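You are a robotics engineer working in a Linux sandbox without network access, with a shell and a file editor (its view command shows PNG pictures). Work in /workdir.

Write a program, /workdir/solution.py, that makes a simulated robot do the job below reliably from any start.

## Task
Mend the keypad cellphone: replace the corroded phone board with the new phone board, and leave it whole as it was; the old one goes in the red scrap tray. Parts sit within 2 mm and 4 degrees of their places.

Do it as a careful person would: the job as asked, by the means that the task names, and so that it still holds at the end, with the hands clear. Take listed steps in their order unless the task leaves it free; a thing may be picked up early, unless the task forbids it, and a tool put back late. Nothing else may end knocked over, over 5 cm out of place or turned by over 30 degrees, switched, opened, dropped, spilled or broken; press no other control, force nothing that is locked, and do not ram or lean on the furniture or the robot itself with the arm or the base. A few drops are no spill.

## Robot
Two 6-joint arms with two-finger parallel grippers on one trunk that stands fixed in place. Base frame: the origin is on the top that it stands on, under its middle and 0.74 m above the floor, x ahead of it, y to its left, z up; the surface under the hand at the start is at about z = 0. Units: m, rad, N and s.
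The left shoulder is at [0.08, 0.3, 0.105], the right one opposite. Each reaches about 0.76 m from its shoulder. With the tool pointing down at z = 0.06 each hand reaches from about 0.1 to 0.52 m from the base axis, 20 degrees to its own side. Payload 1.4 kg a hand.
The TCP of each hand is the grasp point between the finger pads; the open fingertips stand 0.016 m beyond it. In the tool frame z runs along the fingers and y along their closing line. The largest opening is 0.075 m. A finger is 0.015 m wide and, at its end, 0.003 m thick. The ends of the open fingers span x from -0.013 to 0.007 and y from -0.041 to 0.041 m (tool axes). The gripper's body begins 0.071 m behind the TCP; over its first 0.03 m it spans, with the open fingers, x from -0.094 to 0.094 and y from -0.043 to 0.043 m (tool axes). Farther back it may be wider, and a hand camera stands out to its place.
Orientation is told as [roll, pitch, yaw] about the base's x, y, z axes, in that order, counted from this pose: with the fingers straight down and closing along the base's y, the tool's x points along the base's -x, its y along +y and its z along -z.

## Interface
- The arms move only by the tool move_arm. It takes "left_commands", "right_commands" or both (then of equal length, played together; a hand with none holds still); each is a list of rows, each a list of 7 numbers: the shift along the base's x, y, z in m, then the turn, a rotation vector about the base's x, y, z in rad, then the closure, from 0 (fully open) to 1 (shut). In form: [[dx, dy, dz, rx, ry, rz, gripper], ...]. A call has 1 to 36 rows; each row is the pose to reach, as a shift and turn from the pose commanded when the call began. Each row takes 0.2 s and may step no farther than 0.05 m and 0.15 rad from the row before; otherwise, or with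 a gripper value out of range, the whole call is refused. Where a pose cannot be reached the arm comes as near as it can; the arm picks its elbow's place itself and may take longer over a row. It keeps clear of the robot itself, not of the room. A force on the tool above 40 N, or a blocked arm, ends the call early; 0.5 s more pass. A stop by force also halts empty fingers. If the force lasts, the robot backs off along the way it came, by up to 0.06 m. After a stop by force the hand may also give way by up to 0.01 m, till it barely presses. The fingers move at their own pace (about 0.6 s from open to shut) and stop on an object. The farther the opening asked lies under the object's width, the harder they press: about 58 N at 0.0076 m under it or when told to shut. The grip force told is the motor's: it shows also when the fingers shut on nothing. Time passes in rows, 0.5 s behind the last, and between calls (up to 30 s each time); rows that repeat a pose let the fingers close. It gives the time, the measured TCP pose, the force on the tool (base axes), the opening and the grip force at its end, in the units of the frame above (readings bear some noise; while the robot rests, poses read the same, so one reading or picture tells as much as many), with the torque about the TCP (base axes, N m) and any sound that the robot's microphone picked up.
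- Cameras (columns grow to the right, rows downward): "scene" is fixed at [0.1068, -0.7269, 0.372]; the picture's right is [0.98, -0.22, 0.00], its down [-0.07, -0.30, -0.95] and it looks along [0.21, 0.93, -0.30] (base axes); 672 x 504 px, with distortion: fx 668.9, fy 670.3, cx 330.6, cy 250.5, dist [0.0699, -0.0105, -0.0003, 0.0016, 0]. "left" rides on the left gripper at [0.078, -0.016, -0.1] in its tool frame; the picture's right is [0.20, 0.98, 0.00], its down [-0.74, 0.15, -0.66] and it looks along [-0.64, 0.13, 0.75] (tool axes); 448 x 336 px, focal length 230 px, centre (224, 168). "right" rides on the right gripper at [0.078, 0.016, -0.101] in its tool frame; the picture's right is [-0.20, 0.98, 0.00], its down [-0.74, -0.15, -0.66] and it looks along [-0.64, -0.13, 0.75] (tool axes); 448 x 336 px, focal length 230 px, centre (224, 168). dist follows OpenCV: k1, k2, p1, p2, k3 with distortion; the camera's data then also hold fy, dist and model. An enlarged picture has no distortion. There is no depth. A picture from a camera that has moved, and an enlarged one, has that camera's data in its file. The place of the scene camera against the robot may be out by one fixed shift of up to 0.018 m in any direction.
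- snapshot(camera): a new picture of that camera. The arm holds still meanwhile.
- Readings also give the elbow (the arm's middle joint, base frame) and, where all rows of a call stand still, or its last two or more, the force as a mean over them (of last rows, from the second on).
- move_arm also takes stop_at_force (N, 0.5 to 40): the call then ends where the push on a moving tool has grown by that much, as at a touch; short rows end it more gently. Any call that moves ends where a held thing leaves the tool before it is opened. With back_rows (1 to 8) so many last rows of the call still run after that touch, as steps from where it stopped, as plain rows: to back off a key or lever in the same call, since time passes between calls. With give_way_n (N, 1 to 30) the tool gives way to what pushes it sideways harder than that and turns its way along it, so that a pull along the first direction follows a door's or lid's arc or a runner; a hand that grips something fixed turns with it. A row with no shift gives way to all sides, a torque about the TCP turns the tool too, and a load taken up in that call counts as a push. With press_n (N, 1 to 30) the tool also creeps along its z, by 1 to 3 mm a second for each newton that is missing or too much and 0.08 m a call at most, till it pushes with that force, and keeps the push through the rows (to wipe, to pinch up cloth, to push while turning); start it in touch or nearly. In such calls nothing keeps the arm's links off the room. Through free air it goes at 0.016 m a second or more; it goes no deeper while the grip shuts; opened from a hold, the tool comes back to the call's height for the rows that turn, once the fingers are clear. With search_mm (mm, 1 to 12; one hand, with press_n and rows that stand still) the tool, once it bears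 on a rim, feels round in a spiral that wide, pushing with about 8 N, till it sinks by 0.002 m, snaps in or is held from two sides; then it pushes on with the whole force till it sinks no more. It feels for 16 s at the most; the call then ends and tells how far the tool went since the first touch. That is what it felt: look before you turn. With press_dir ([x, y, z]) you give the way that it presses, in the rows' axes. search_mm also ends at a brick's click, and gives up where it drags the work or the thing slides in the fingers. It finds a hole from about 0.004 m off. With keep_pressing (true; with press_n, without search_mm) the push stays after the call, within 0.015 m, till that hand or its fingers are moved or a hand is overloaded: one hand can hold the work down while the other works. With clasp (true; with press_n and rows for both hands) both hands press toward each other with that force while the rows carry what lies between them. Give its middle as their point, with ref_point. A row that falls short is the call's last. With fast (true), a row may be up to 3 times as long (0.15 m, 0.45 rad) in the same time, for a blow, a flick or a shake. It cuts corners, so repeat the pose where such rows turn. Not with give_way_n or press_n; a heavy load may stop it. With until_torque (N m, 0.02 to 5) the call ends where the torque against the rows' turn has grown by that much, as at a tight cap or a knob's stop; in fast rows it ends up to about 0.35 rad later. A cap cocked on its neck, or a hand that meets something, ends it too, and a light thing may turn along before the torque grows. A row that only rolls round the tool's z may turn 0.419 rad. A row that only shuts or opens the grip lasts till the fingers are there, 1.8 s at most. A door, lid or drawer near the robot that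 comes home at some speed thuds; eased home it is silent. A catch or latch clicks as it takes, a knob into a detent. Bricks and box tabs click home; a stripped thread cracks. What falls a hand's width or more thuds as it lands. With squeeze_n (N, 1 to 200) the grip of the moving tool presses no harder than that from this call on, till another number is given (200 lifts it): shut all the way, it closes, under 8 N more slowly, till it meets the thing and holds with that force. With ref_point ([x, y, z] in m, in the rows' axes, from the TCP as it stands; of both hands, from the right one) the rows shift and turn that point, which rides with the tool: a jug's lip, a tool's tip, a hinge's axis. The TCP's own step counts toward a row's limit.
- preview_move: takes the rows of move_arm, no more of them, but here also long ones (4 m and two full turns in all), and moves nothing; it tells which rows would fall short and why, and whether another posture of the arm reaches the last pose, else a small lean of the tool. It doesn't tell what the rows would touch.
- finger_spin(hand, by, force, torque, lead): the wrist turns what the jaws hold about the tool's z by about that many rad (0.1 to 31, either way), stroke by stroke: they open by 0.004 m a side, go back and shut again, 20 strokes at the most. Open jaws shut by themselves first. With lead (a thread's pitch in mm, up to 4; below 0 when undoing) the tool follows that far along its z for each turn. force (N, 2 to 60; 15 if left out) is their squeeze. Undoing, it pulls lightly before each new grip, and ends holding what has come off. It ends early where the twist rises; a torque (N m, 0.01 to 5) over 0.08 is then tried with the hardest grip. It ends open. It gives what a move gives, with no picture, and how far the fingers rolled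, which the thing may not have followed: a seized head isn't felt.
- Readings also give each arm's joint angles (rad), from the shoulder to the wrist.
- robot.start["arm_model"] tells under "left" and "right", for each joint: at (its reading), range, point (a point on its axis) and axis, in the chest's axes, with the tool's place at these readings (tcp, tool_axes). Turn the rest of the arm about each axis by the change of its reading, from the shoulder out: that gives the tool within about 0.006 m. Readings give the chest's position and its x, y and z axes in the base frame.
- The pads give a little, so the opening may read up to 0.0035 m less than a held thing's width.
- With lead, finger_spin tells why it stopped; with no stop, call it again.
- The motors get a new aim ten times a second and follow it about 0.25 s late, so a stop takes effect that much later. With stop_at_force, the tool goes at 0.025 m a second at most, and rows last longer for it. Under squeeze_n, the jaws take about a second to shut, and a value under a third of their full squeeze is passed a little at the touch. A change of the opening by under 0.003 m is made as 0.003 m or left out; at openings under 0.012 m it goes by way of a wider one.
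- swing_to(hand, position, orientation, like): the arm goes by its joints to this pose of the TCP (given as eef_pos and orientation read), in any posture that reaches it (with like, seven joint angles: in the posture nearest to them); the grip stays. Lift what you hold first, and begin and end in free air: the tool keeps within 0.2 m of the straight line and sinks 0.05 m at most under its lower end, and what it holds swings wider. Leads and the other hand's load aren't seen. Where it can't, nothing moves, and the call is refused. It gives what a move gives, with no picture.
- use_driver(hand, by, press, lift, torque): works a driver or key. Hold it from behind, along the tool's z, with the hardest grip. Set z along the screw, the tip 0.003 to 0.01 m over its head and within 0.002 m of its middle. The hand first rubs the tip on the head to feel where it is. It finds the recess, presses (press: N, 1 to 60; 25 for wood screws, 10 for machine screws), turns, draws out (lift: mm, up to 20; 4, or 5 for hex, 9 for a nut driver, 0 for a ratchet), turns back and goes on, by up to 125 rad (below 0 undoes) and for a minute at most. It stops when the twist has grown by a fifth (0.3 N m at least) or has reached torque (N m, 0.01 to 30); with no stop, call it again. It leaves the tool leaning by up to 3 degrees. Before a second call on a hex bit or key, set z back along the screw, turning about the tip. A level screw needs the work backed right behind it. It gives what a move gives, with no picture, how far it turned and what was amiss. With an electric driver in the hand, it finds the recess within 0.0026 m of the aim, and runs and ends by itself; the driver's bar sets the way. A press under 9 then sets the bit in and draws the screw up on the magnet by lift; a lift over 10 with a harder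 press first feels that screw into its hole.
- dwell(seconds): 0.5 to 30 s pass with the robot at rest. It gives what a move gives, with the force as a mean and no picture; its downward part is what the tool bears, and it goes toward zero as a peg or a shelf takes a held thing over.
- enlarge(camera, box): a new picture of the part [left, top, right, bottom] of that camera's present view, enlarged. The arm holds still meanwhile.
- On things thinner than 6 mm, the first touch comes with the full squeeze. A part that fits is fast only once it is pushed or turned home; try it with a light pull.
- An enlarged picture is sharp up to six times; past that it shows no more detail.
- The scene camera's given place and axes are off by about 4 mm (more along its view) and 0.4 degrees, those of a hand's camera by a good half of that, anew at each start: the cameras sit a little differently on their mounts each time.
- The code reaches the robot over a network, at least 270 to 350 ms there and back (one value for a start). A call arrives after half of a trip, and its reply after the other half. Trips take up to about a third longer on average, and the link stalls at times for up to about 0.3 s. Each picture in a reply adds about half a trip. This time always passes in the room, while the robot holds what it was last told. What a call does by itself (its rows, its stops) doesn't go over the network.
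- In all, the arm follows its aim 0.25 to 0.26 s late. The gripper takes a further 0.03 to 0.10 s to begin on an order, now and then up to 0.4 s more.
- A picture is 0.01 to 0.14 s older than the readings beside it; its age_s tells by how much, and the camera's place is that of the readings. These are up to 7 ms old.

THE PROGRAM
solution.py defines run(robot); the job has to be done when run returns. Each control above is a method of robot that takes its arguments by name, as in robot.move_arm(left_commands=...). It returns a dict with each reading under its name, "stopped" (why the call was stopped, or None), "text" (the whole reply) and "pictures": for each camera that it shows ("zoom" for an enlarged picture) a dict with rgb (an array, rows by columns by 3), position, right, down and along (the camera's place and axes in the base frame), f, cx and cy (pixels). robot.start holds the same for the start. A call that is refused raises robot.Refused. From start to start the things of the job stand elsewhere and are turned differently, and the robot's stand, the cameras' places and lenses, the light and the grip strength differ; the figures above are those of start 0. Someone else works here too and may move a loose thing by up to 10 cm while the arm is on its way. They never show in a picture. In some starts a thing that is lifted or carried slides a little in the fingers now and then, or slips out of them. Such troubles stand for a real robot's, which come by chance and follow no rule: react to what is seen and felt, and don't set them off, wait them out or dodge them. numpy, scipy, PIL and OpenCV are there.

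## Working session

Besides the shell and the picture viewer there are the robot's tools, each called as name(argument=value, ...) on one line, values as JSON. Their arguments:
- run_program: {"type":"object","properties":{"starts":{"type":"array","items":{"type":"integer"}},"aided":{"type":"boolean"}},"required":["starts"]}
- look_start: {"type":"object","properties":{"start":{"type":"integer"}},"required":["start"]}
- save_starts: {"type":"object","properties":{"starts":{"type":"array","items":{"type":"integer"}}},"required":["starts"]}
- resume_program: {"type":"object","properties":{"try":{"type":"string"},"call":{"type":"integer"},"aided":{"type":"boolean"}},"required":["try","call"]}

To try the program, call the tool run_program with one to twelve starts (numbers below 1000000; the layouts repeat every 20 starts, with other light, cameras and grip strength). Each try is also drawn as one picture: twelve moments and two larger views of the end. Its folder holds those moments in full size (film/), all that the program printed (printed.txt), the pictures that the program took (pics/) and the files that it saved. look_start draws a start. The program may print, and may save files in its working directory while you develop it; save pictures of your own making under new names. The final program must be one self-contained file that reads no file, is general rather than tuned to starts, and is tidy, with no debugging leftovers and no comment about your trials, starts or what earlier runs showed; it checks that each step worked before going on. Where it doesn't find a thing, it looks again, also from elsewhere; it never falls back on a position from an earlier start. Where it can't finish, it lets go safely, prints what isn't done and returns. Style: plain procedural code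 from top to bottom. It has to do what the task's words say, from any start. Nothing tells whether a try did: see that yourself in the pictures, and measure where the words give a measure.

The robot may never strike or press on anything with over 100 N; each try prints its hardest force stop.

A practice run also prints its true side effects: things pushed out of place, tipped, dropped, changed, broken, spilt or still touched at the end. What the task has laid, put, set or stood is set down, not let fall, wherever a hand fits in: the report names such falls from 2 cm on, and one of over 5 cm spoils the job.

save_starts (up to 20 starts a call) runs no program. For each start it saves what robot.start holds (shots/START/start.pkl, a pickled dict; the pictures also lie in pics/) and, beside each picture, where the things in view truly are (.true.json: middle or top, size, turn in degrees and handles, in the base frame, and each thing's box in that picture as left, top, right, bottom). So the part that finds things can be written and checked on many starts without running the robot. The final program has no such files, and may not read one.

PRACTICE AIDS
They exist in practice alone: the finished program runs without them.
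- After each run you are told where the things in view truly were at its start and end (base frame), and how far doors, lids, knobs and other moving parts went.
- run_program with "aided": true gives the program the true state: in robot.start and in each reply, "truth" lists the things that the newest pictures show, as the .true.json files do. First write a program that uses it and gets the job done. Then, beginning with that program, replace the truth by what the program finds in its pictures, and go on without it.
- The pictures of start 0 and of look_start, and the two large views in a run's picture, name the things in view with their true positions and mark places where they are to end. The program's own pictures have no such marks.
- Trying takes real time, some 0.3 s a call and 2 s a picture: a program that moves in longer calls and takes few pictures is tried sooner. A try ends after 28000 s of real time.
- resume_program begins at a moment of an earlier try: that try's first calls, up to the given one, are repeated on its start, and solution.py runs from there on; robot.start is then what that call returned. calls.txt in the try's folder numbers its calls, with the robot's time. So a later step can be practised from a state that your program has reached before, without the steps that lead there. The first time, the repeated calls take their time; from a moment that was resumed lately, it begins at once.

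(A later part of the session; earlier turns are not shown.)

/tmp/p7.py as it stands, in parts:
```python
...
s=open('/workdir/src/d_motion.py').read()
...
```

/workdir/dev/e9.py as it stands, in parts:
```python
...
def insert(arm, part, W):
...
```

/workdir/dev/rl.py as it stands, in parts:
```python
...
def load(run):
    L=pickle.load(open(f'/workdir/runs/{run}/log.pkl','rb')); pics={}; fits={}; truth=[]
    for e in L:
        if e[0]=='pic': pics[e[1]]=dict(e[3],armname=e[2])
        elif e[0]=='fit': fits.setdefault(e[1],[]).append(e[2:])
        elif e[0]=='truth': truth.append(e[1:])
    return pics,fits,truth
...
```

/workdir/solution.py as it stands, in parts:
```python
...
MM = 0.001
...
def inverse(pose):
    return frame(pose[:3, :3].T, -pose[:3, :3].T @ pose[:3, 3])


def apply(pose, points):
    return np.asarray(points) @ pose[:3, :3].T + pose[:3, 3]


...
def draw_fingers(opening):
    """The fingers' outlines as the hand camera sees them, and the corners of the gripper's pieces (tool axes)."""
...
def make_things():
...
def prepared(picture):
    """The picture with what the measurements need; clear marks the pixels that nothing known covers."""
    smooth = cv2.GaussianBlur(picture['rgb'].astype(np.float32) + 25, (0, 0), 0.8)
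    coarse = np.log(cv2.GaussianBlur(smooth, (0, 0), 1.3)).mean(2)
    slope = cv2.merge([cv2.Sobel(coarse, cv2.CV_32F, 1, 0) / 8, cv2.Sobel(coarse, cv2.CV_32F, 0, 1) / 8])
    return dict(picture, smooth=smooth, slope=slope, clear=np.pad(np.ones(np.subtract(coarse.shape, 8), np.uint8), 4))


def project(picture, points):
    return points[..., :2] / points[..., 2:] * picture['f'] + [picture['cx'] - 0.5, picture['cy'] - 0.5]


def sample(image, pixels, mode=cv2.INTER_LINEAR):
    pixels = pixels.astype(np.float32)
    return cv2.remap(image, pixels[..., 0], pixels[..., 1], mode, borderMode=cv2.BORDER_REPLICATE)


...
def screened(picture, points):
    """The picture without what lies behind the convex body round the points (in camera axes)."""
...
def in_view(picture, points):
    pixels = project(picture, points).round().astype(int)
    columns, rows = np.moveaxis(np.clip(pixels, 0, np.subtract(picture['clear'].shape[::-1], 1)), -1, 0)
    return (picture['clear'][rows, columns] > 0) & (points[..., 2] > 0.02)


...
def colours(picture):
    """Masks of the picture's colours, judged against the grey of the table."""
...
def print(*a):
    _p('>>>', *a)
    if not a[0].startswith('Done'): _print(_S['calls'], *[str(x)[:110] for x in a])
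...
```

```bash
cd /workdir; grep -v 'settle\|fit[0-9]' runs/037_start87/dev.txt | cut -c1-230 | sed -n 1,260p
```

```text
[6 13s]     spot new board share 0.93 score 89 at [154.8 210.2  -1.5] 1 tilt 0.039
[6 13s]     spot scrap tray share 0.99 score 125 at [ 347.2 -118.8    8.2] 108 tilt 0.069
[8 19s]     spot phone share 0.94 score 75 at [317.3 168.4  -4.5] -91 tilt 0.065
[8 19s]     spot new board share 0.95 score 240 at [157.7 210.8  -0.7] 2 tilt 0.058
[8 19s]     spot scrap tray share 0.99 score 113 at [ 349.5 -121.7   10.5] 109 tilt 0.035
[10 24s]     spot phone share 0.83 score 148 at [320.9 167.7  -0.3] -91 tilt 0.057
[10 24s]     spot new board share 0.94 score 240 at [162.8 211.9   3. ] 3 tilt 0.046
[12 30s]     spot phone share 0.80 score 133 at [324.2 170.2   4.7] -91 tilt 0.042
[12 30s]     spot new board share 0.96 score 195 at [164.5 213.9   3.1] 2 tilt 0.063
[14 35s]     spot new board share 0.90 score 148 at [166.8 217.4   2.5] 2 tilt 0.047
[23 59s]     spot scrap tray share 0.99 score 171 at [360.  -91.5 -10.1] -71 tilt 0.066
[25 64s]     spot scrap tray share 0.99 score 166 at [359.1 -95.7  -6.7] -68 tilt 0.034
[27 69s]     spot scrap tray share 0.96 score 197 at [356.9 -93.8  -5.1] 112 tilt 0.021
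[27 69s] >>> Done: find the things
[32 87s]     spot phone share 0.95 score 199 at [322.  170.9  -0.5] -91 tilt 0.055
[32 87s]   look left cover [324.1 175.4  21. ] -91.1 skew [55.1 -4.   1.8]
[35 93s]   look left cover [322.6 175.3  21. ] -91.0 skew [54.4  5.9  1.5]
[38 97s]   look left cover [322.8 175.2  21. ] -90.9 skew [54.2  4.7  1.5]
[42 104s] !! None ['heard: pop']
[44 107s] PICKED left cover hold 0 [ 0.   0.  -1.2  0.   2.2  0. ] 0.0533
[44 107s]   free spot [320. 420.] -60
[46 110s]   in hand [-0.2  0.  -1.1  2.   3.4  1.7] w 0.0533
[49 118s]   let go cover [319.1 419.3   1. ] F [0.8 1.1 8.9]
[53 124s]     spot cover share 1.00 score 138 at [318.1 420.5   1.3] -60 tilt 0.034
[53 124s]   look left cover [318.8 417.5   0. ] -60.1 skew [21.9 16.4 -1. ]
[53 124s] >>> Done: take the cover off
[55 130s]     spot phone share 0.89 score 221 at [323.8 176.3  -0.4] -91 tilt 0.017
[55 130s]   look left battery [322.2 162.9  24.1] -90.8 skew [53.7 22.1  2. ]
[59 136s]   look left battery [322.6 161.7  24.1] -91.0 skew [56.8 12.   0.8]
[62 141s]   look left battery [323.  162.5  24.1] -90.8 skew [56.1  9.9  0.6]
[68 150s] PICKED left battery hold 0 [-0.4  0.  -0.7  0.   3.9  0. ] 0.0331
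[68 150s]   free spot [220. 100.] -90
[70 153s]   in hand [ 0.4  0.  -1.6 -1.5  5.   0.2] w 0.0331
[73 160s]   let go battery [218.3 101.6   0.3] F [-0.3 -0.1  7.9]
[77 167s]     spot battery share 1.00 score 120 at [218.6 101.5  -0.2] -91 tilt 0.024
[77 167s]   look left battery [219.4 103.6   0. ] -90.7 skew [77.6 20.9  1.2]
[77 167s] >>> Done: take the battery out
[79 171s]     spot phone share 0.88 score 221 at [322.7 175.9  -1.8] -91 tilt 0.006
[79 171s]   look left corroded board [322.5 175.5  18. ] -90.9 skew [50.5 11.4  2. ]
[82 176s]   look left corroded board [322.4 175.3  18. ] -90.9 skew [50.  15.   1.4]
[86 182s]   look left corroded board [322.9 175.7  18. ] -90.8 skew [51.5 15.3  1.3]
[92 192s] PICKED left corroded board hold 0 [ 0.1  0.   0.1  0.  -3.8  0. ] 0.0371
[93 194s] !! stopped in row 5 (left hand): the held thing left the tool; the commanded pose is now the measured one []
[94 194s] >>> Setback: the left arm was stopped (stopped in row 5 (left hand): the held thing left the tool; the commanded pose is now the measured one).
[94 194s]   let go corroded board [273.9 192.3  58.1] F [-1.2  0.3 -2.1]
[99 200s]   preview every row is in reach
[101 202s]     spot corroded board share 0.88 score 176 at [251.  201.1   4.4] -113 tilt 0.122
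[101 202s]   look left corroded board [251.  201.1   4.4] -112.6 skew [51.5 15.3  1.3]
[104 208s]   look left corroded board [250.5 198.3   4.7] -113.2 skew [51.5 15.3  1.3]
[106 212s]   look left corroded board [250.6 198.2   4.4] -113.2 skew [51.5 15.3  1.3]
[114 225s] PICKED left corroded board hold 0 [ 0.7  0.   0.9  0.  -4.7  0. ] 0.0371
[117 234s]   DETOUR left corroded board [261.8 231.3] [343.8 -61.7]
[118 234s]   in hand [ 0.3  0.4  0.9  1.4 -0.5  5.5] w 0.0371
[118 234s]     spot scrap tray share 0.98 score 89 at [ 360.7 -131.9  -15.3] -71 tilt 0.017
[118 234s] >>> Setback: the scrap tray stands elsewhere.
[120 238s]   free spot [ 200. -140.] -90
[121 241s]     force [-4.1 12.1 -4.2] at [ 197.2 -108.    76.3] lead [ 1.1  2.1 -0.5  7.4  7.1 -2.9]
[122 241s]   in hand [ 0.2  0.4  1.1  5.6 -0.4  7.1] w 0.0371
[126 250s]   let go corroded board [ 199.9 -139.9    7.9] F [ 1.6 -0.7  5.9]
[128 255s]     force [-3.7 13.1 -5. ] at [ 200.3 -106.9   93.9] lead [-0.7  1.6 -5.2 20.9  6.9  1.9]
[130 256s]     spot corroded board share 0.84 score 207 at [ 200.1 -139.9    8.9] -90 tilt 0.019
[130 256s]   look left corroded board [ 201.4 -139.1    0. ] -90.1 skew [70.3 19.7 -7.1]
[135 270s]   preview every row is in reach
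[138 276s]     spot corroded board share 0.77 score 140 at [ 203.2 -128.7    1.6] -87 tilt 0.027
[138 276s]   look right corroded board [ 205.2 -129.8   -0. ] -87.4 skew [-26.4  -5.   -1.8]
[141 286s]   look right corroded board [ 204.8 -130.2    0. ] -87.4 skew [-30.3   0.2  -1.2]
[143 289s]   look right corroded board [ 205.3 -130.3    0. ] -87.5 skew [-32.8   7.5  -0.9]
[151 302s] PICKED right corroded board hold 1 [-0.8  0.  -1.3  0.  21.   0. ] 0.0371
[154 309s]   DETOUR right corroded board [205.7 -93.9] [ 350. -100.]
[155 309s]   in hand [-0.5  0.  -1.1 -0.9 16.4  1.2] w 0.0371
[155 309s]     spot scrap tray share 1.00 score 139 at [ 363.8 -106.5   -5. ] -67 tilt 0.025
[157 312s]   in hand [-0.4  0.  -0.8 -0.  17.3  1.4] w 0.0371
[159 318s]   let go corroded board [ 362.9 -106.8    3. ] F [0.6 1.4 4.8]
[163 324s]     spot corroded board share 0.79 score 144 at [ 362.1 -107.9    3.9] -68 tilt 0.036
[163 324s]   look right corroded board [ 363.2 -104.9    4. ] -67.6 skew [-11.3 -21.7  -0.5]
[164 324s]     spot scrap tray share 0.99 score 131 at [ 364.8 -101.5   -3.2] 111 tilt 0.029
[164 324s]   look right scrap tray [ 362.2 -102.3    0. ] 111.4 skew [-2.7  6.1  2.8]
[164 324s] >>> Done: put the corroded board in the scrap tray
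[168 342s]   DETOUR right None [359.4 -96.8] [ 165.9 -526.7]
[169 342s]   preview left hand would fall short: row 11 (row 11: the arm would meet the robot's body; short by 0.048 m and 0.0 rad; no clear posture reaches the last pose 
[170 342s]   preview left hand would fall short: row 10, 11 (row 10: the arm would meet the robot's body; short by 0.014 m and 0.157 rad; no clear posture reaches the last
[171 342s]   preview every row is in reach
[173 347s]     spot new board share 0.87 score 226 at [163.7 216.8  -3.9] 2 tilt 0.015
[173 347s]   look left new board [162.6 215.8   0. ] 2.3 skew [55.8 22.3 -3.1]
[177 355s]   look left new board [162.2 215.8   0. ] 2.3 skew [53.4 17.4 -1.8]
[180 360s]   look left new board [161.4 215.6   0. ] 2.3 skew [50.1 13.3 -1.9]
[188 373s] PICKED left new board hold 2 [  0.6   0.   -0.5   0.  -19.3   0. ] 0.0382
[188 373s]   free spot [320. 540.] 0
[190 377s]   in hand [  0.7   0.2  -0.2   1.6 -20.6  -4.4] w 0.0382
[192 383s]   let go new board [319.9 539.9  -0.6] F [0.  0.5 4.6]
[197 391s]     spot new board share 0.94 score 238 at [319.3 541.1   0.2] 1 tilt 0.028
[197 391s]   look left new board [320.1 538.7   0. ] 0.5 skew [24.9 25.1 -2.1]
[198 391s]   preview every row is in reach
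[200 396s]     spot new board share 0.84 score 213 at [319.6 538.    1.5] 0 tilt 0.009
[200 396s]   look left new board [320.4 538.2   0. ] 0.3 skew [20.  17.2 -4. ]
[204 404s]   look left new board [319.6 538.4   0. ] 0.2 skew [24.4 18.9 -2.6]
[207 408s]   look left new board [318.8 539.5  -0. ] 0.4 skew [25.7 20.3 -2.6]
[216 423s] PICKED left new board hold 0 [  0.3   0.   -0.1   0.  -16.5   0. ] 0.0371
[220 433s]   DETOUR left new board [287.5 540.8] [323.4 209.6]
[221 433s]   in hand [  0.9  -0.4  -0.1   0.  -12.3  -9.1] w 0.0371
[221 433s]   error [  1.4  -3.7  34.4 -11.1   7.   -9. ] F [-3.   0.9 -2.4]
[225 439s]   in hand [  1.   -0.4  -0.2  -1.1 -12.2  -9.4] w 0.0371
[225 439s]   error [-0.4 -0.6 12.5 -5.8 -4.  -1.6] F [ 2.1 -1.4  1.1]
[230 446s]   in hand [  1.   -0.3  -0.2   0.2 -12.4  -8.2] w 0.0371
[230 446s]   error [  0.1   0.4   7.4 -17.4   1.3   1.9] F [-0.1  0.1 -0.3]
[232 448s]   in hand [  1.1  -0.3  -0.2  -0.1 -12.6  -8. ] w 0.0371
[232 448s]   error [ -0.    0.    6.  -21.2   2.6   1.3] F [-0.1  0.5 -0.2]
[238 458s]   let go new board [ -0.1  -0.4   0.7 -34.1   8.3   1.8] F [ 0.7 -0.1  0.2]
[240 460s] SEATING new board [ -0.2  -0.3   0.6 -14.7   1.9   0.4]
[240 460s] >>> Done: put the new board in
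[242 463s]   preview every row is in reach
[244 466s]     spot battery share 1.00 score 120 at [217.9 100.7   0.6] -90 tilt 0.026
[244 466s]   look left battery [219.1 102.8   0. ] -90.2 skew [75.9 23.   1.2]
[247 471s] >>> Setback: the battery is not where it was.
[253 484s]     no spot battery
[257 496s]     spot battery share 0.72 score 44 at [310.2 -79.    2.1] 18 tilt 0.059
[258 496s]   preview every row is in reach
[261 506s]     spot battery share 0.95 score 47 at [358.1 -77.7  -1.6] 21 tilt 0.09
[261 506s]   look left battery [358.1 -77.7  -1.6] 21.3 skew [75.9 23.   1.2]
[261 506s] >>> Setback: the battery lies elsewhere.
[264 511s]   preview every row is in reach
[266 514s]     spot battery share 0.94 score 78 at [355.7 -73.5 -12.5] 21 tilt 0.074
[266 514s]   look left battery [355.7 -73.5 -12.5] 21.0 skew [75.9 23.   1.2]
[268 520s]     force [-10.    8.2  -1.9] at [357.2 -79.5  34.9] lead [-1.6  1.7 -4.6 12.4 12.1  3.3]
[272 525s]     force [10.1 -8.8  6.2] at [360.2 -83.   33.9] lead [-2.   2.2 -2.4 12.7 10.5 -0.2]
[274 527s]   look left battery [358.7 -73.3   4. ] 19.9 skew [ 97.2 -21.8  11.3]
[277 535s]     force [-8.5 10.1 -2.6] at [358.6 -81.4  42.8] lead [-0.5  1.8 -4.9 11.7  7.9  2. ]
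[279 538s]     force [ 9.8 -9.3  7. ] at [360.7 -81.7  43.2] lead [-2.2  1.9 -4.9 10.   6.4  2.9]
[282 542s]   look left battery [358.6 -73.5   4. ] 19.4 skew [103.7 -13.8  10.5]
[294 560s] >>> Setback: the fingers do not get round the battery.
[298 565s]   preview every row is in reach
[300 567s]     spot battery share 0.95 score 68 at [371.7 -81.5   2.2] 20 tilt 0.015
[300 567s]   look left battery [372.1 -82.7   4. ] 20.3 skew [ 98.4 -27.8  12.1]
[303 572s] >>> Setback: the battery is not where it was.
[312 591s]     spot battery share 0.89 score 58 at [372.3 -64.6 -23.3] 23 tilt 0.079
[315 598s]   preview every row is in reach
[318 606s]     spot battery share 0.72 score 57 at [376.1 -68.  -26.9] 20 tilt 0.064
[318 606s]   look left battery [376.1 -68.  -26.9] 20.3 skew [ 98.4 -27.8  12.1]
[321 613s] >>> Setback: the left arm does not follow.
[325 617s]   preview every row is in reach
[329 629s]   DETOUR left None [397.1 -99. ] [353.6 -76.4]
[330 629s]     spot battery share 0.94 score 63 at [386.8 -97.3   1. ] 19 tilt 0.043
[330 629s]   look left battery [ 387.  -101.3    4. ] 18.6 skew [ 73.9 -62.9  14.2]
[338 644s] >>> Setback: the battery is not where it was.
[346 662s]   DETOUR left None [ 396.7 -112.6] [165.9 526.5]
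[349 667s]     spot battery share 0.89 score 68 at [377.8 -88.8   9.5] 18 tilt 0.057
[352 675s]   preview every row is in reach
[355 682s]     spot battery share 0.87 score 59 at [ 428.  -176.1   -7.4] -166 tilt 0.075
[355 682s]   look left battery [ 428.  -176.1   -7.4] -165.6 skew [ 73.9 -62.9  14.2]
[355 682s] >>> Setback: the battery lies elsewhere.
[360 693s]   preview every row is in reach
[363 701s]   DETOUR right None [ 162.9 -530.5] [ 412.5 -180.1]
[364 701s]     no spot battery
[364 701s] >>> Setback: the battery is not where it was.
[369 712s]   DETOUR right None [ 413.1 -180.5] [ 348.6 -217.4]
[370 712s]     spot battery share 0.78 score 40 at [ 405.8 -143.3  -16.2] 108 tilt 0.032
[371 712s]   preview every row is in reach
[375 726s]   DETOUR right None [ 348.7 -216.2] [ 413.2 -166.2]
[376 726s]     spot battery share 0.76 score 46 at [ 393.6 -142.8    7.4] 109 tilt 0.06
[376 726s]   look right battery [ 390.2 -139.2    4. ] 108.8 skew [52.7 28.9 -2.6]
[379 733s]   look right battery [ 393.2 -141.9    4. ] 109.0 skew [38.3  4.5 -1.9]
[381 736s]   look right battery [ 394.5 -141.5    4. ] 109.1 skew [19.4 -1.9  0.8]
[385 744s] >>> Setback: the battery is not gripped well.
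[390 750s]   preview every row is in reach
[391 750s]   preview every row is in reach
[397 769s]   DETOUR right None [ 396.  -145.6] [ 389.2 -126.4]
[398 769s]     spot battery share 0.88 score 78 at [ 392.2 -139.1   13. ] 110 tilt 0.1
[398 769s]   look right battery [ 392.2 -139.1   13. ] 110.3 skew [19.4 -1.9  0.8]
[402 776s] >>> Setback: the battery is not where it was.
[408 789s]   DETOUR right None [ 390.7 -141.3] [ 165.9 -526.7]
[408 789s] >>> Not done: put the battery in; snap the cover on
[408 789s] cpu 100 real 782
```

View /workdir/runs/037_start87/film.png

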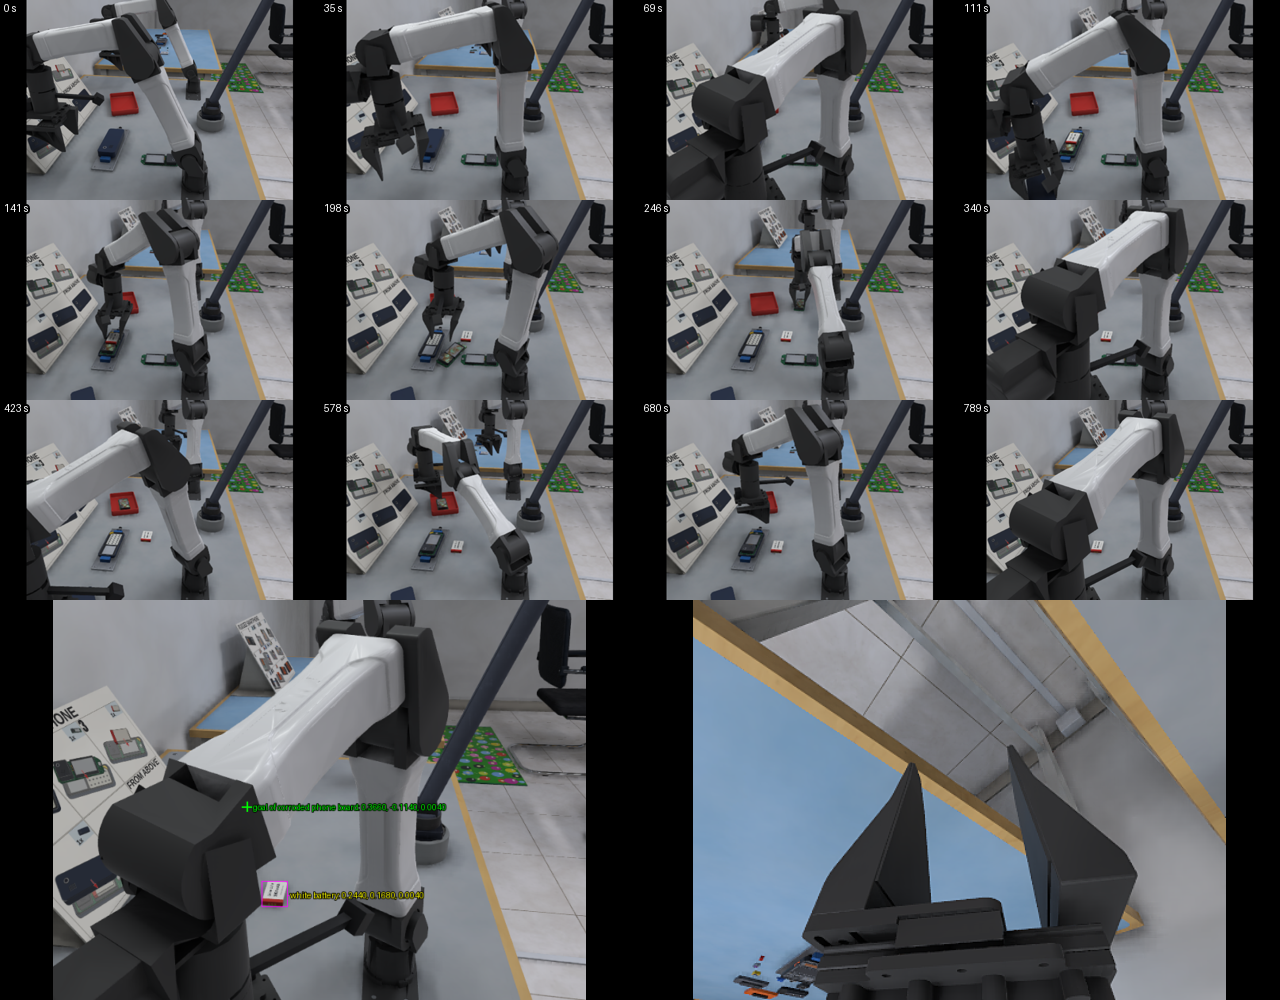

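```bash
cd /workdir/runs/037_start87; ls fit_2[45]*.jpg fit_26*.jpg fit_3*.jpg; cat ../../dev/mont.py; python - <<'E'
import cv2,numpy as np
fs=['fit_244.jpg','fit_247.jpg','fit_253.jpg','fit_257.jpg','fit_266.jpg','fit_274.jpg','fit_376.jpg','fit_381.jpg','fit_398.jpg']
ims=[cv2.resize(cv2.imread(f),(560,420)) for f in fs]
cv2.imwrite('/tmp/m.png',np.vstack([np.hstack(ims[i:i+3]) for i in (0,3,6)]))
E
```

```text
fit_240.jpg
fit_244.jpg
fit_247.jpg
fit_253.jpg
fit_257.jpg
fit_261.jpg
fit_266.jpg
fit_300.jpg
fit_303.jpg
fit_312.jpg
fit_318.jpg
fit_330.jpg
fit_338.jpg
fit_349.jpg
fit_355.jpg
fit_364.jpg
fit_370.jpg
fit_376.jpg
fit_379.jpg
fit_381.jpg
fit_398.jpg
import sys,cv2,numpy as np,os
out=sys.argv[1]; nc=int(sys.argv[2]); sc=float(sys.argv[3]); fs=sys.argv[4:]
ims=[]
for f in fs:
    im=cv2.imread(f)
    W,H=int(448*sc),int(336*sc)
    k=min(W/im.shape[1],H/im.shape[0])
    im2=cv2.resize(im,(int(im.shape[1]*k),int(im.shape[0]*k)),interpolation=cv2.INTER_AREA if k<1 else cv2.INTER_CUBIC)
    c=np.zeros((H,W,3),np.uint8); c[:im2.shape[0],:im2.shape[1]]=im2
    cv2.putText(c,'/'.join(f.split('/')[-3::2])[-26:],(4,14),0,0.45,(0,255,255),1)
    ims.append(c)
while len(ims)%nc: ims.append(np.zeros_like(ims[0]))
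cv2.imwrite(out,np.vstack([np.hstack(ims[i:i+nc]) for i in range(0,len(ims),nc)]))
```

View /tmp/m.png

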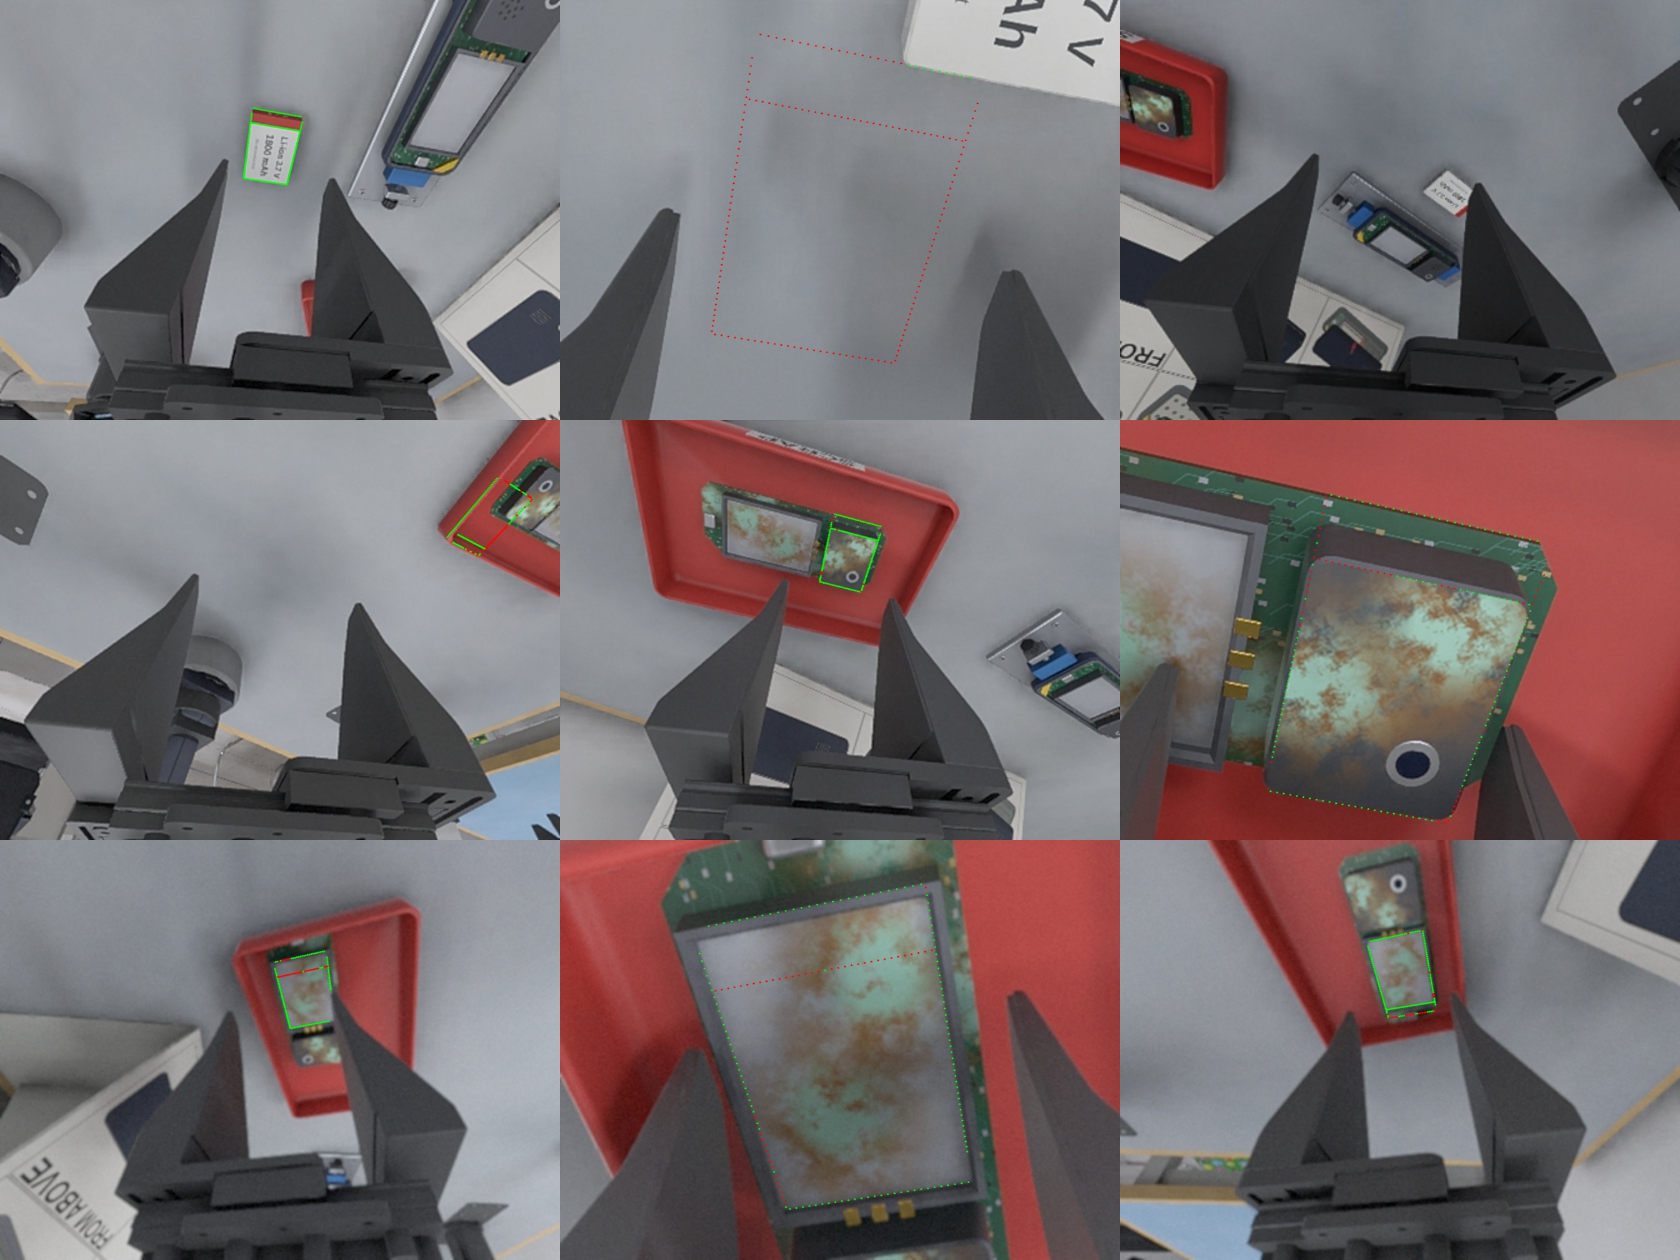

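```bash
cd /workdir; cat > dev/t22.py <<'E'
import sys,glob,pickle,cv2,numpy as np
sys.path.insert(0,'/workdir')
src=open('/workdir/solution.py').read().split('# ================================================================ DEV TAIL')[0]
exec(src)
T=make_things()
nb=len(T['battery']['model']['edges']); nc=len(T['cover']['model']['edges'])
stripe=np.array(list(itertools.product((-24.5,-23,-21.5),range(-14,15,2),[7.8])))*MM
label=np.array(list(itertools.product(range(-14,23,3),range(-12,13,3),[7.8])))*MM
lid=np.array(list(itertools.product(range(-25,55,5),range(-18,19,4),[13.3])))*MM
out=[]
for run in sys.argv[1:]:
  for d in sorted(glob.glob(f'/workdir/runs/{run}_start*')):
    try: L=pickle.load(open(d+'/log.pkl','rb'))
    except Exception as e: continue
    pics={e[1]:e[3] for e in L if e[0]=='pic'}
    for e in L:
        if e[0]=='fit' and e[2] in (nb,nc):
            P=pics[e[1]]
            if P['part']: continue
            r=e[5]
            if not (r['share']>0.68 and r['score']>40): continue
            p=prepared(dict(rgb=cv2.imdecode(P['png'],1),f=P['f'],cx=P['cx'],cy=P['cy']))
            for piece in draw_fingers(P['opening'])[1]: p=screened(p,apply(inverse(P['mount']),piece))
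            C=colours(p)
            def sh(pts,c):
                q=apply(r['pose'],pts); v=in_view(p,q)
                f=sample(C[c].astype(np.float32),project(p,q)[None])[0]
                return (f[v].mean() if v.any() else -1), v.mean()
            if e[2]==nb: out.append(('bat',d[-11:],e[1],P['f'],r['share'],r['score'],*sh(stripe,'red'),*sh(label,'tinted'),sh(label,'red')[0],sh(label,'dark')[0]))
            else: out.append(('cov',d[-11:],e[1],P['f'],r['share'],r['score'],*sh(lid,'blue')))
pickle.dump(out,open('/tmp/marks_%s.pkl'%sys.argv[1],'wb'))
B=[o for o in out if o[0]=='bat']; V=[o for o in out if o[0]=='cov']
f=lambda o:' '.join(x if isinstance(x,str) else '%.2f'%x for x in o)
print(len(B),len(V))
print('low stripe'); [print(f(o)) for o in sorted(B,key=lambda o:o[6])[:22]]
print('high tinted'); [print(f(o)) for o in sorted(B,key=lambda o:-o[8])[:22]]
print('cover'); [print(f(o)) for o in sorted(V,key=lambda o:o[6])[:8]]
E
(python dev/t22.py 037 036 028 > /tmp/o1.txt &  python dev/t22.py 032 027 026 > /tmp/o2.txt; wait); cat /tmp/o1.txt /tmp/o2.txt
```

```text
144 111
low stripe
bat 037_start87 261.00 230.20 0.95 47.35 0.00 0.93 0.84 1.00 0.00 0.98
bat 037_start87 266.00 230.20 0.94 78.18 0.00 1.00 0.79 1.00 0.00 0.85
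bat 037_start87 274.00 742.00 0.73 44.66 0.00 1.00 0.92 1.00 0.00 0.29
bat 037_start87 282.00 734.10 0.77 60.16 0.00 1.00 0.91 1.00 0.00 0.29
bat 037_start87 300.00 230.20 0.95 67.79 0.00 1.00 0.77 0.92 0.00 0.94
bat 037_start87 312.00 230.20 0.89 57.83 0.00 1.00 0.88 1.00 0.00 0.97
bat 037_start87 318.00 230.20 0.72 56.79 0.00 1.00 0.87 1.00 0.00 0.82
bat 037_start87 330.00 230.20 0.94 62.81 0.00 1.00 0.80 0.97 0.00 0.86
bat 037_start87 349.00 230.20 0.89 68.35 0.00 1.00 0.89 1.00 0.13 0.86
bat 037_start87 370.00 230.20 0.78 40.19 0.00 1.00 0.80 0.79 0.00 0.23
bat 037_start87 376.00 230.20 0.76 45.85 0.00 1.00 0.82 1.00 0.00 0.41
bat 037_start87 379.00 743.80 0.75 55.44 0.00 1.00 0.63 1.00 0.00 0.17
bat 037_start87 381.00 714.80 0.72 56.24 0.00 1.00 0.62 1.00 0.00 0.18
bat 037_start87 398.00 230.20 0.88 77.72 0.00 1.00 0.79 1.00 0.00 0.32
bat 037_start87 355.00 230.20 0.87 58.69 0.08 1.00 0.73 1.00 0.00 0.32
bat 037_start78 82.00 230.20 1.00 120.71 1.00 1.00 0.00 1.00 0.00 0.00
bat 037_start78 211.00 230.20 1.00 120.80 1.00 1.00 0.00 1.00 0.00 0.00
bat 037_start78 214.00 738.10 0.97 113.09 1.00 1.00 0.00 1.00 0.00 0.14
bat 037_start78 217.00 707.40 0.91 93.03 1.00 1.00 0.00 1.00 0.00 0.19
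bat 037_start78 249.00 362.40 0.97 109.86 1.00 1.00 0.00 1.00 0.00 0.37
bat 037_start79 83.00 230.20 1.00 120.38 1.00 1.00 0.00 1.00 0.00 0.00
bat 037_start79 209.00 230.20 1.00 120.86 1.00 1.00 0.00 1.00 0.00 0.00
high tinted
bat 037_start87 257.00 230.20 0.72 43.66 1.00 1.00 0.97 1.00 0.61 0.36
bat 037_start87 274.00 742.00 0.73 44.66 0.00 1.00 0.92 1.00 0.00 0.29
bat 037_start87 282.00 734.10 0.77 60.16 0.00 1.00 0.91 1.00 0.00 0.29
bat 037_start87 349.00 230.20 0.89 68.35 0.00 1.00 0.89 1.00 0.13 0.86
bat 037_start87 312.00 230.20 0.89 57.83 0.00 1.00 0.88 1.00 0.00 0.97
bat 037_start87 318.00 230.20 0.72 56.79 0.00 1.00 0.87 1.00 0.00 0.82
bat 037_start87 261.00 230.20 0.95 47.35 0.00 0.93 0.84 1.00 0.00 0.98
bat 037_start87 376.00 230.20 0.76 45.85 0.00 1.00 0.82 1.00 0.00 0.41
bat 037_start87 370.00 230.20 0.78 40.19 0.00 1.00 0.80 0.79 0.00 0.23
bat 037_start87 330.00 230.20 0.94 62.81 0.00 1.00 0.80 0.97 0.00 0.86
bat 037_start87 266.00 230.20 0.94 78.18 0.00 1.00 0.79 1.00 0.00 0.85
bat 037_start87 398.00 230.20 0.88 77.72 0.00 1.00 0.79 1.00 0.00 0.32
bat 037_start87 300.00 230.20 0.95 67.79 0.00 1.00 0.77 0.92 0.00 0.94
bat 037_start87 355.00 230.20 0.87 58.69 0.08 1.00 0.73 1.00 0.00 0.32
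bat 037_start87 379.00 743.80 0.75 55.44 0.00 1.00 0.63 1.00 0.00 0.17
bat 037_start87 381.00 714.80 0.72 56.24 0.00 1.00 0.62 1.00 0.00 0.18
bat 037_start78 82.00 230.20 1.00 120.71 1.00 1.00 0.00 1.00 0.00 0.00
bat 037_start78 211.00 230.20 1.00 120.80 1.00 1.00 0.00 1.00 0.00 0.00
bat 037_start78 214.00 738.10 0.97 113.09 1.00 1.00 0.00 1.00 0.00 0.14
bat 037_start78 217.00 707.40 0.91 93.03 1.00 1.00 0.00 1.00 0.00 0.19
bat 037_start78 249.00 362.40 0.97 109.86 1.00 1.00 0.00 1.00 0.00 0.37
bat 037_start79 83.00 230.20 1.00 120.38 1.00 1.00 0.00 1.00 0.00 0.00
cover
cov 037_start81 227.00 386.80 0.99 138.71 0.54 1.00
cov 037_start78 260.00 377.70 1.00 143.94 0.57 1.00
cov 036_start72 266.00 380.30 1.00 149.31 0.61 1.00
cov 037_start86 303.00 378.80 0.99 145.90 0.73 1.00
cov 037_start80 249.00 386.20 1.00 147.46 0.80 1.00
cov 037_start83 238.00 369.80 1.00 146.02 0.82 1.00
cov 037_start79 266.00 368.50 1.00 149.53 0.83 1.00
cov 028_start50 332.00 327.20 0.99 137.13 0.84 1.00
168 146
low stripe
bat 032_start52 78.00 230.20 1.00 119.26 1.00 1.00 0.00 1.00 0.00 0.00
bat 032_start52 223.00 230.20 1.00 119.11 1.00 1.00 0.00 1.00 0.00 0.00
bat 032_start52 226.00 713.00 0.98 114.36 1.00 1.00 0.00 1.00 0.00 0.08
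bat 032_start52 228.00 683.40 0.97 105.92 1.00 1.00 0.00 1.00 0.00 0.10
bat 032_start52 276.00 355.70 0.95 100.31 1.00 1.00 0.00 1.00 0.00 0.49
bat 032_start53 81.00 230.20 1.00 118.05 1.00 1.00 0.00 1.00 0.00 0.00
bat 032_start53 173.00 230.20 1.00 116.77 1.00 1.00 0.00 1.00 0.00 0.00
bat 032_start53 176.00 737.20 0.96 108.02 1.00 1.00 0.00 1.00 0.00 0.12
bat 032_start53 180.00 713.60 0.87 80.67 1.00 1.00 0.00 1.00 0.00 0.17
bat 032_start53 208.00 357.80 0.96 104.68 1.00 1.00 0.00 1.00 0.00 0.42
bat 032_start54 82.00 230.20 1.00 117.44 1.00 1.00 0.00 1.00 0.00 0.00
bat 032_start54 204.00 230.20 1.00 116.93 1.00 1.00 0.00 1.00 0.00 0.00
bat 032_start54 207.00 718.30 0.97 102.38 1.00 1.00 0.00 1.00 0.00 0.11
bat 032_start54 209.00 698.20 0.91 84.04 1.00 1.00 0.00 1.00 0.00 0.14
bat 032_start54 242.00 363.30 0.97 107.18 1.00 1.00 0.00 1.00 0.00 0.40
bat 032_start55 85.00 230.20 1.00 118.74 1.00 1.00 0.00 1.00 0.00 0.00
bat 032_start55 256.00 230.20 1.00 118.32 1.00 1.00 0.00 1.00 0.00 0.00
bat 032_start55 263.00 728.40 0.98 111.55 1.00 1.00 0.00 1.00 0.00 0.12
bat 032_start55 265.00 702.60 0.90 86.20 1.00 1.00 0.00 1.00 0.00 0.35
bat 032_start55 294.00 360.50 0.92 102.89 1.00 1.00 0.00 1.00 0.00 0.40
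bat 032_start56 80.00 230.20 1.00 121.18 1.00 1.00 0.00 1.00 0.00 0.00
bat 032_start56 164.00 230.20 1.00 120.59 1.00 1.00 0.00 1.00 0.00 0.00
high tinted
bat 032_start60 190.00 709.00 0.95 96.75 1.00 1.00 0.00 1.00 0.00 0.23
bat 032_start52 78.00 230.20 1.00 119.26 1.00 1.00 0.00 1.00 0.00 0.00
bat 032_start52 223.00 230.20 1.00 119.11 1.00 1.00 0.00 1.00 0.00 0.00
bat 032_start52 226.00 713.00 0.98 114.36 1.00 1.00 0.00 1.00 0.00 0.08
bat 032_start52 228.00 683.40 0.97 105.92 1.00 1.00 0.00 1.00 0.00 0.10
bat 032_start52 276.00 355.70 0.95 100.31 1.00 1.00 0.00 1.00 0.00 0.49
bat 032_start53 81.00 230.20 1.00 118.05 1.00 1.00 0.00 1.00 0.00 0.00
bat 032_start53 173.00 230.20 1.00 116.77 1.00 1.00 0.00 1.00 0.00 0.00
bat 032_start53 176.00 737.20 0.96 108.02 1.00 1.00 0.00 1.00 0.00 0.12
bat 032_start53 180.00 713.60 0.87 80.67 1.00 1.00 0.00 1.00 0.00 0.17
bat 032_start53 208.00 357.80 0.96 104.68 1.00 1.00 0.00 1.00 0.00 0.42
bat 032_start54 82.00 230.20 1.00 117.44 1.00 1.00 0.00 1.00 0.00 0.00
bat 032_start54 204.00 230.20 1.00 116.93 1.00 1.00 0.00 1.00 0.00 0.00
bat 032_start54 207.00 718.30 0.97 102.38 1.00 1.00 0.00 1.00 0.00 0.11
bat 032_start54 209.00 698.20 0.91 84.04 1.00 1.00 0.00 1.00 0.00 0.14
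bat 032_start54 242.00 363.30 0.97 107.18 1.00 1.00 0.00 1.00 0.00 0.40
bat 032_start55 85.00 230.20 1.00 118.74 1.00 1.00 0.00 1.00 0.00 0.00
bat 032_start55 256.00 230.20 1.00 118.32 1.00 1.00 0.00 1.00 0.00 0.00
bat 032_start55 263.00 728.40 0.98 111.55 1.00 1.00 0.00 1.00 0.00 0.12
bat 032_start55 265.00 702.60 0.90 86.20 1.00 1.00 0.00 1.00 0.00 0.35
bat 032_start55 294.00 360.50 0.92 102.89 1.00 1.00 0.00 1.00 0.00 0.40
bat 032_start56 80.00 230.20 1.00 121.18 1.00 1.00 0.00 1.00 0.00 0.00
cover
cov 027_start40 218.00 394.30 0.99 139.47 0.54 1.00
cov 032_start63 246.00 377.30 0.99 142.07 0.54 1.00
cov 026_start31 237.00 381.70 1.00 140.88 0.58 1.00
cov 026_start33 318.00 384.30 1.00 143.25 0.60 1.00
cov 027_start51 253.00 376.00 1.00 141.01 0.62 1.00
cov 032_start60 237.00 381.70 1.00 138.80 0.69 1.00
cov 027_start47 256.00 369.60 1.00 147.35 0.76 1.00
cov 032_start58 275.00 383.40 1.00 142.88 0.77 1.00
```

```bash
cd /workdir; grep -v 'settle' runs/037_start84/dev.txt | cut -c1-200 | awk -F'[[ ]' '$2>=118 && $2<=185'; echo; grep -v 'settle' runs/037_start86/dev.txt | cut -c1-200 | awk -F'[[ ]' '$2>=108 && $2<=175'
```

```text
[118 245s]     fit852 share 0.84 n 295 score 153 d [-0.2 -0.9  0.6 -3.7 -0.1  0.4]
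[118 245s]   look right corroded board [272.5  27.8   0. ] -89.8 skew [ -5.4 -57.1  -8.4]
[128 261s] PICKED right corroded board hold 1 [-0.3 -0.  -0.5  0.   1.3  0. ] 0.0373
[130 264s]     fit852 share 0.96 n 289 score 160 d [ -0.7  -0.2   0.1  -7.3 -15.1  -3.2]
[130 264s]   in hand [-1.  -0.2 -0.6 -1.8 -2.7 -1.3] w 0.0373
[130 264s]     spot scrap tray share 0.81 score 96 at [ 274.2 -153.1  -13.3] 117 tilt 0.019
[132 268s]     fit852 share 0.95 n 292 score 151 d [-0.6 -0.3  0.2 -8.2 -9.  -1.3]
[132 268s]   in hand [-1.  -0.2 -0.5 -3.  -2.  -0.4] w 0.0373
[137 278s]     force [ 0.6  0.7 14.4] at [ 258.  -127.6   37. ] lead [  0.4   3.6 -19.1  11.9   7.7  -2.5]
[137 278s]   let go corroded board [ 273.  -157.3   13.9] F [ 0.6  0.7 14.4]
[141 284s]     spot corroded board share 0.90 score 187 at [ 275.8 -163.8    7.6] -63 tilt 0.165
[141 284s]   look right corroded board [ 275.8 -163.8    7.6] -63.0 skew [ -5.4 -57.1  -8.4]
[142 284s]     spot scrap tray share 0.92 score 123 at [ 290.8 -188.1   -9. ] -63 tilt 0.026
[142 284s]   look right scrap tray [ 289.9 -185.6    0. ] -63.0 skew [ 19.5 -64.5   1.9]
[142 284s] >>> Setback: the corroded board does not lie in the tray.
[145 291s]   preview every row is in reach
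[148 299s]     spot corroded board share 0.91 score 204 at [ 268.6 -158.4   13.3] -63 tilt 0.225
[148 299s]   look right corroded board [ 268.6 -158.4   13.3] -62.9 skew [ 19.5 -64.5   1.9]
[152 307s]     fit852 share 0.88 n 384 score 207 d [-5.6  0.2  1.8 10.9 17.5  0.1]
[152 307s]   look right corroded board [ 266.6 -153.7   16.2] -62.9 skew [ 19.5 -64.5   1.9]
[155 311s]     fit852 share 0.91 n 397 score 216 d [ 0.6  0.1 -0.7  1.8 -0.5  1.7]
[155 311s]   look right corroded board [ 266.8 -154.1   15.4] -62.8 skew [ 19.5 -64.5   1.9]
[164 326s] PICKED right corroded board hold 0 [ 0.5  0.  -0.7  0.  -1.2  0. ] 0.037
[166 327s]     fit852 share 0.88 n 256 score 142 d [ 0.5  0.2 -0.1  1.3  1.5 -0.8]
[166 327s]   in hand [ 1.   0.1 -0.8  0.1 -0.4 -0.9] w 0.037
[166 327s]     spot scrap tray share 0.94 score 143 at [ 279.8 -184.2   -4.7] -62 tilt 0.03
[168 331s]     fit852 share 0.91 n 271 score 151 d [-0.   0.2  0.6  4.4  3.  -0.9]
[168 331s]   in hand [ 0.7  0.2 -0.3  1.6 -0.2 -1. ] w 0.037
[171 339s]   let go corroded board [ 278.3 -185.1    5.4] F [-0.7 -0.5  8.3]
[175 345s]     spot corroded board share 0.85 score 204 at [ 277.7 -185.5    2.4] -62 tilt 0.043
[175 345s]   look right corroded board [ 281.  -187.4    4. ] -62.3 skew [-20.9 -80.5   1.5]
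[176 345s]     spot scrap tray share 0.99 score 186 at [ 285.9 -186.1   -2.6] -63 tilt 0.015
[176 345s]   look right scrap tray [ 286.2 -187.5    0. ] -62.8 skew [-34.8 -73.9   3.3]
[176 345s] >>> Done: put the corroded board in the scrap tray
[179 354s]   preview every row is in reach
[183 365s]   DETOUR left None [165.  530.1] [437.9 265.5]
[184 365s]     spot new board share 0.82 score 194 at [457.9 211.9  -2.8] -69 tilt 0.02
[184 365s]   look left new board [456.7 210.5   0. ] -69.3 skew [-24.3  12.2  -2.1]

[110 230s] PICKED left corroded board hold 0 [-0.2  0.  -1.3  0.   9.   0. ] 0.0368
[110 230s]   free spot [220. -60.] -150
[112 234s]     fit852 share 0.88 n 266 score 157 d [-1.1 -0.3  0.6 -3.8  1.2  0.9]
[112 234s]   in hand [-1.1 -0.3 -0.9 -1.8  8.5  0.7] w 0.0368
[114 240s]   let go corroded board [220.5 -59.9  -0.4] F [ 2.4 -5.7  6.7]
[118 246s]     spot corroded board share 0.89 score 211 at [223.1 -59.4  -0.2] -150 tilt 0.011
[118 246s]   look left corroded board [223.5 -60.2   0. ] -149.6 skew [ 19.5 -73.5  -2.1]
[122 258s]   preview every row is in reach
[125 265s]     spot corroded board share 0.95 score 189 at [207.7 -77.9   3.7] -151 tilt 0.049
[125 265s]   look right corroded board [211.9 -78.6   0. ] -150.7 skew [-44.7 -20.7  -2.7]
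[128 271s]     fit852 share 0.16 n 55 score -71 d [-2.2 -6.1 -0.7  5.5 -9.3  9.4]
[128 271s] >>> Setback: the corroded board is not where it was.
[134 282s]     spot corroded board share 0.95 score 239 at [268.  -27.1   0.8] -150 tilt 0.003
[135 282s]   preview every row is in reach
[137 289s]     spot corroded board share 0.92 score 220 at [273.1 -30.7  -0.8] -151 tilt 0.004
[137 289s]   look right corroded board [272.7 -30.8   0. ] -150.5 skew [-42.2 -17.4  -2. ]
[140 295s]     fit852 share 0.94 n 318 score 181 d [ 1.  -0.3  0.2 -5.3  1.2  2.3]
[140 295s]   look right corroded board [271.8 -31.2  -0. ] -150.4 skew [-46.7 -14.5  -2.3]
[143 300s]     fit852 share 0.95 n 335 score 179 d [-0.5  0.8 -0.2  5.6  1.4 -2.5]
[143 300s]   look right corroded board [272.5 -31.6  -0. ] -150.5 skew [-41.  -15.   -2.1]
[149 311s] PICKED right corroded board hold 1 [ 0.1  0.  -0.7  0.  -1.2  0. ] 0.037
[151 314s]     fit852 share 0.99 n 289 score 170 d [ 0.3 -0.1  0.2 -5.2 -1.6 -1.8]
[151 314s]   in hand [ 0.4 -0.1 -0.6 -1.7 -1.3 -1.5] w 0.037
[151 314s]     spot scrap tray share 1.00 score 118 at [ 317.  -220.1   -7.4] 88 tilt 0.013
[153 318s]     fit852 share 0.90 n 264 score 152 d [ 0.3 -0.1  0.2 -4.7 -4.2 -2.8]
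[153 318s]   in hand [ 0.4 -0.1 -0.5 -1.9 -2.9 -2.3] w 0.037
[155 324s]   let go corroded board [ 316.5 -219.7    0.7] F [-0.2  0.3  4.8]
[159 330s]     spot corroded board share 0.95 score 227 at [ 315.8 -219.6    0.9] -92 tilt 0.009
[159 330s]   look right corroded board [ 316.1 -218.9    4. ] -92.3 skew [-34.5 -21.7   1.1]
[160 330s]     spot scrap tray share 1.00 score 155 at [ 315.  -221.3   -1.4] 88 tilt 0.009
[160 330s]   look right scrap tray [ 315.8 -221.1    0. ] 87.6 skew [-36.1 -30.1   2.5]
[160 330s] >>> Done: put the corroded board in the scrap tray
[163 342s]   preview every row is in reach
[166 350s]     spot new board share 0.92 score 231 at [339.4 180.7  -2.6] -108 tilt 0.019
[166 350s]   look left new board [338.9 179.    0. ] -107.6 skew [  0.3 -73.   -0.5]
[174 364s]     fit852 share 0.95 n 414 score 245 d [ -0.4  -1.6  -0.6   0.1 -12.4   1.4]
[174 364s]   look left new board [337.7 180.3   0. ] -107.5 skew [ 12.7 -73.    0.5]
```

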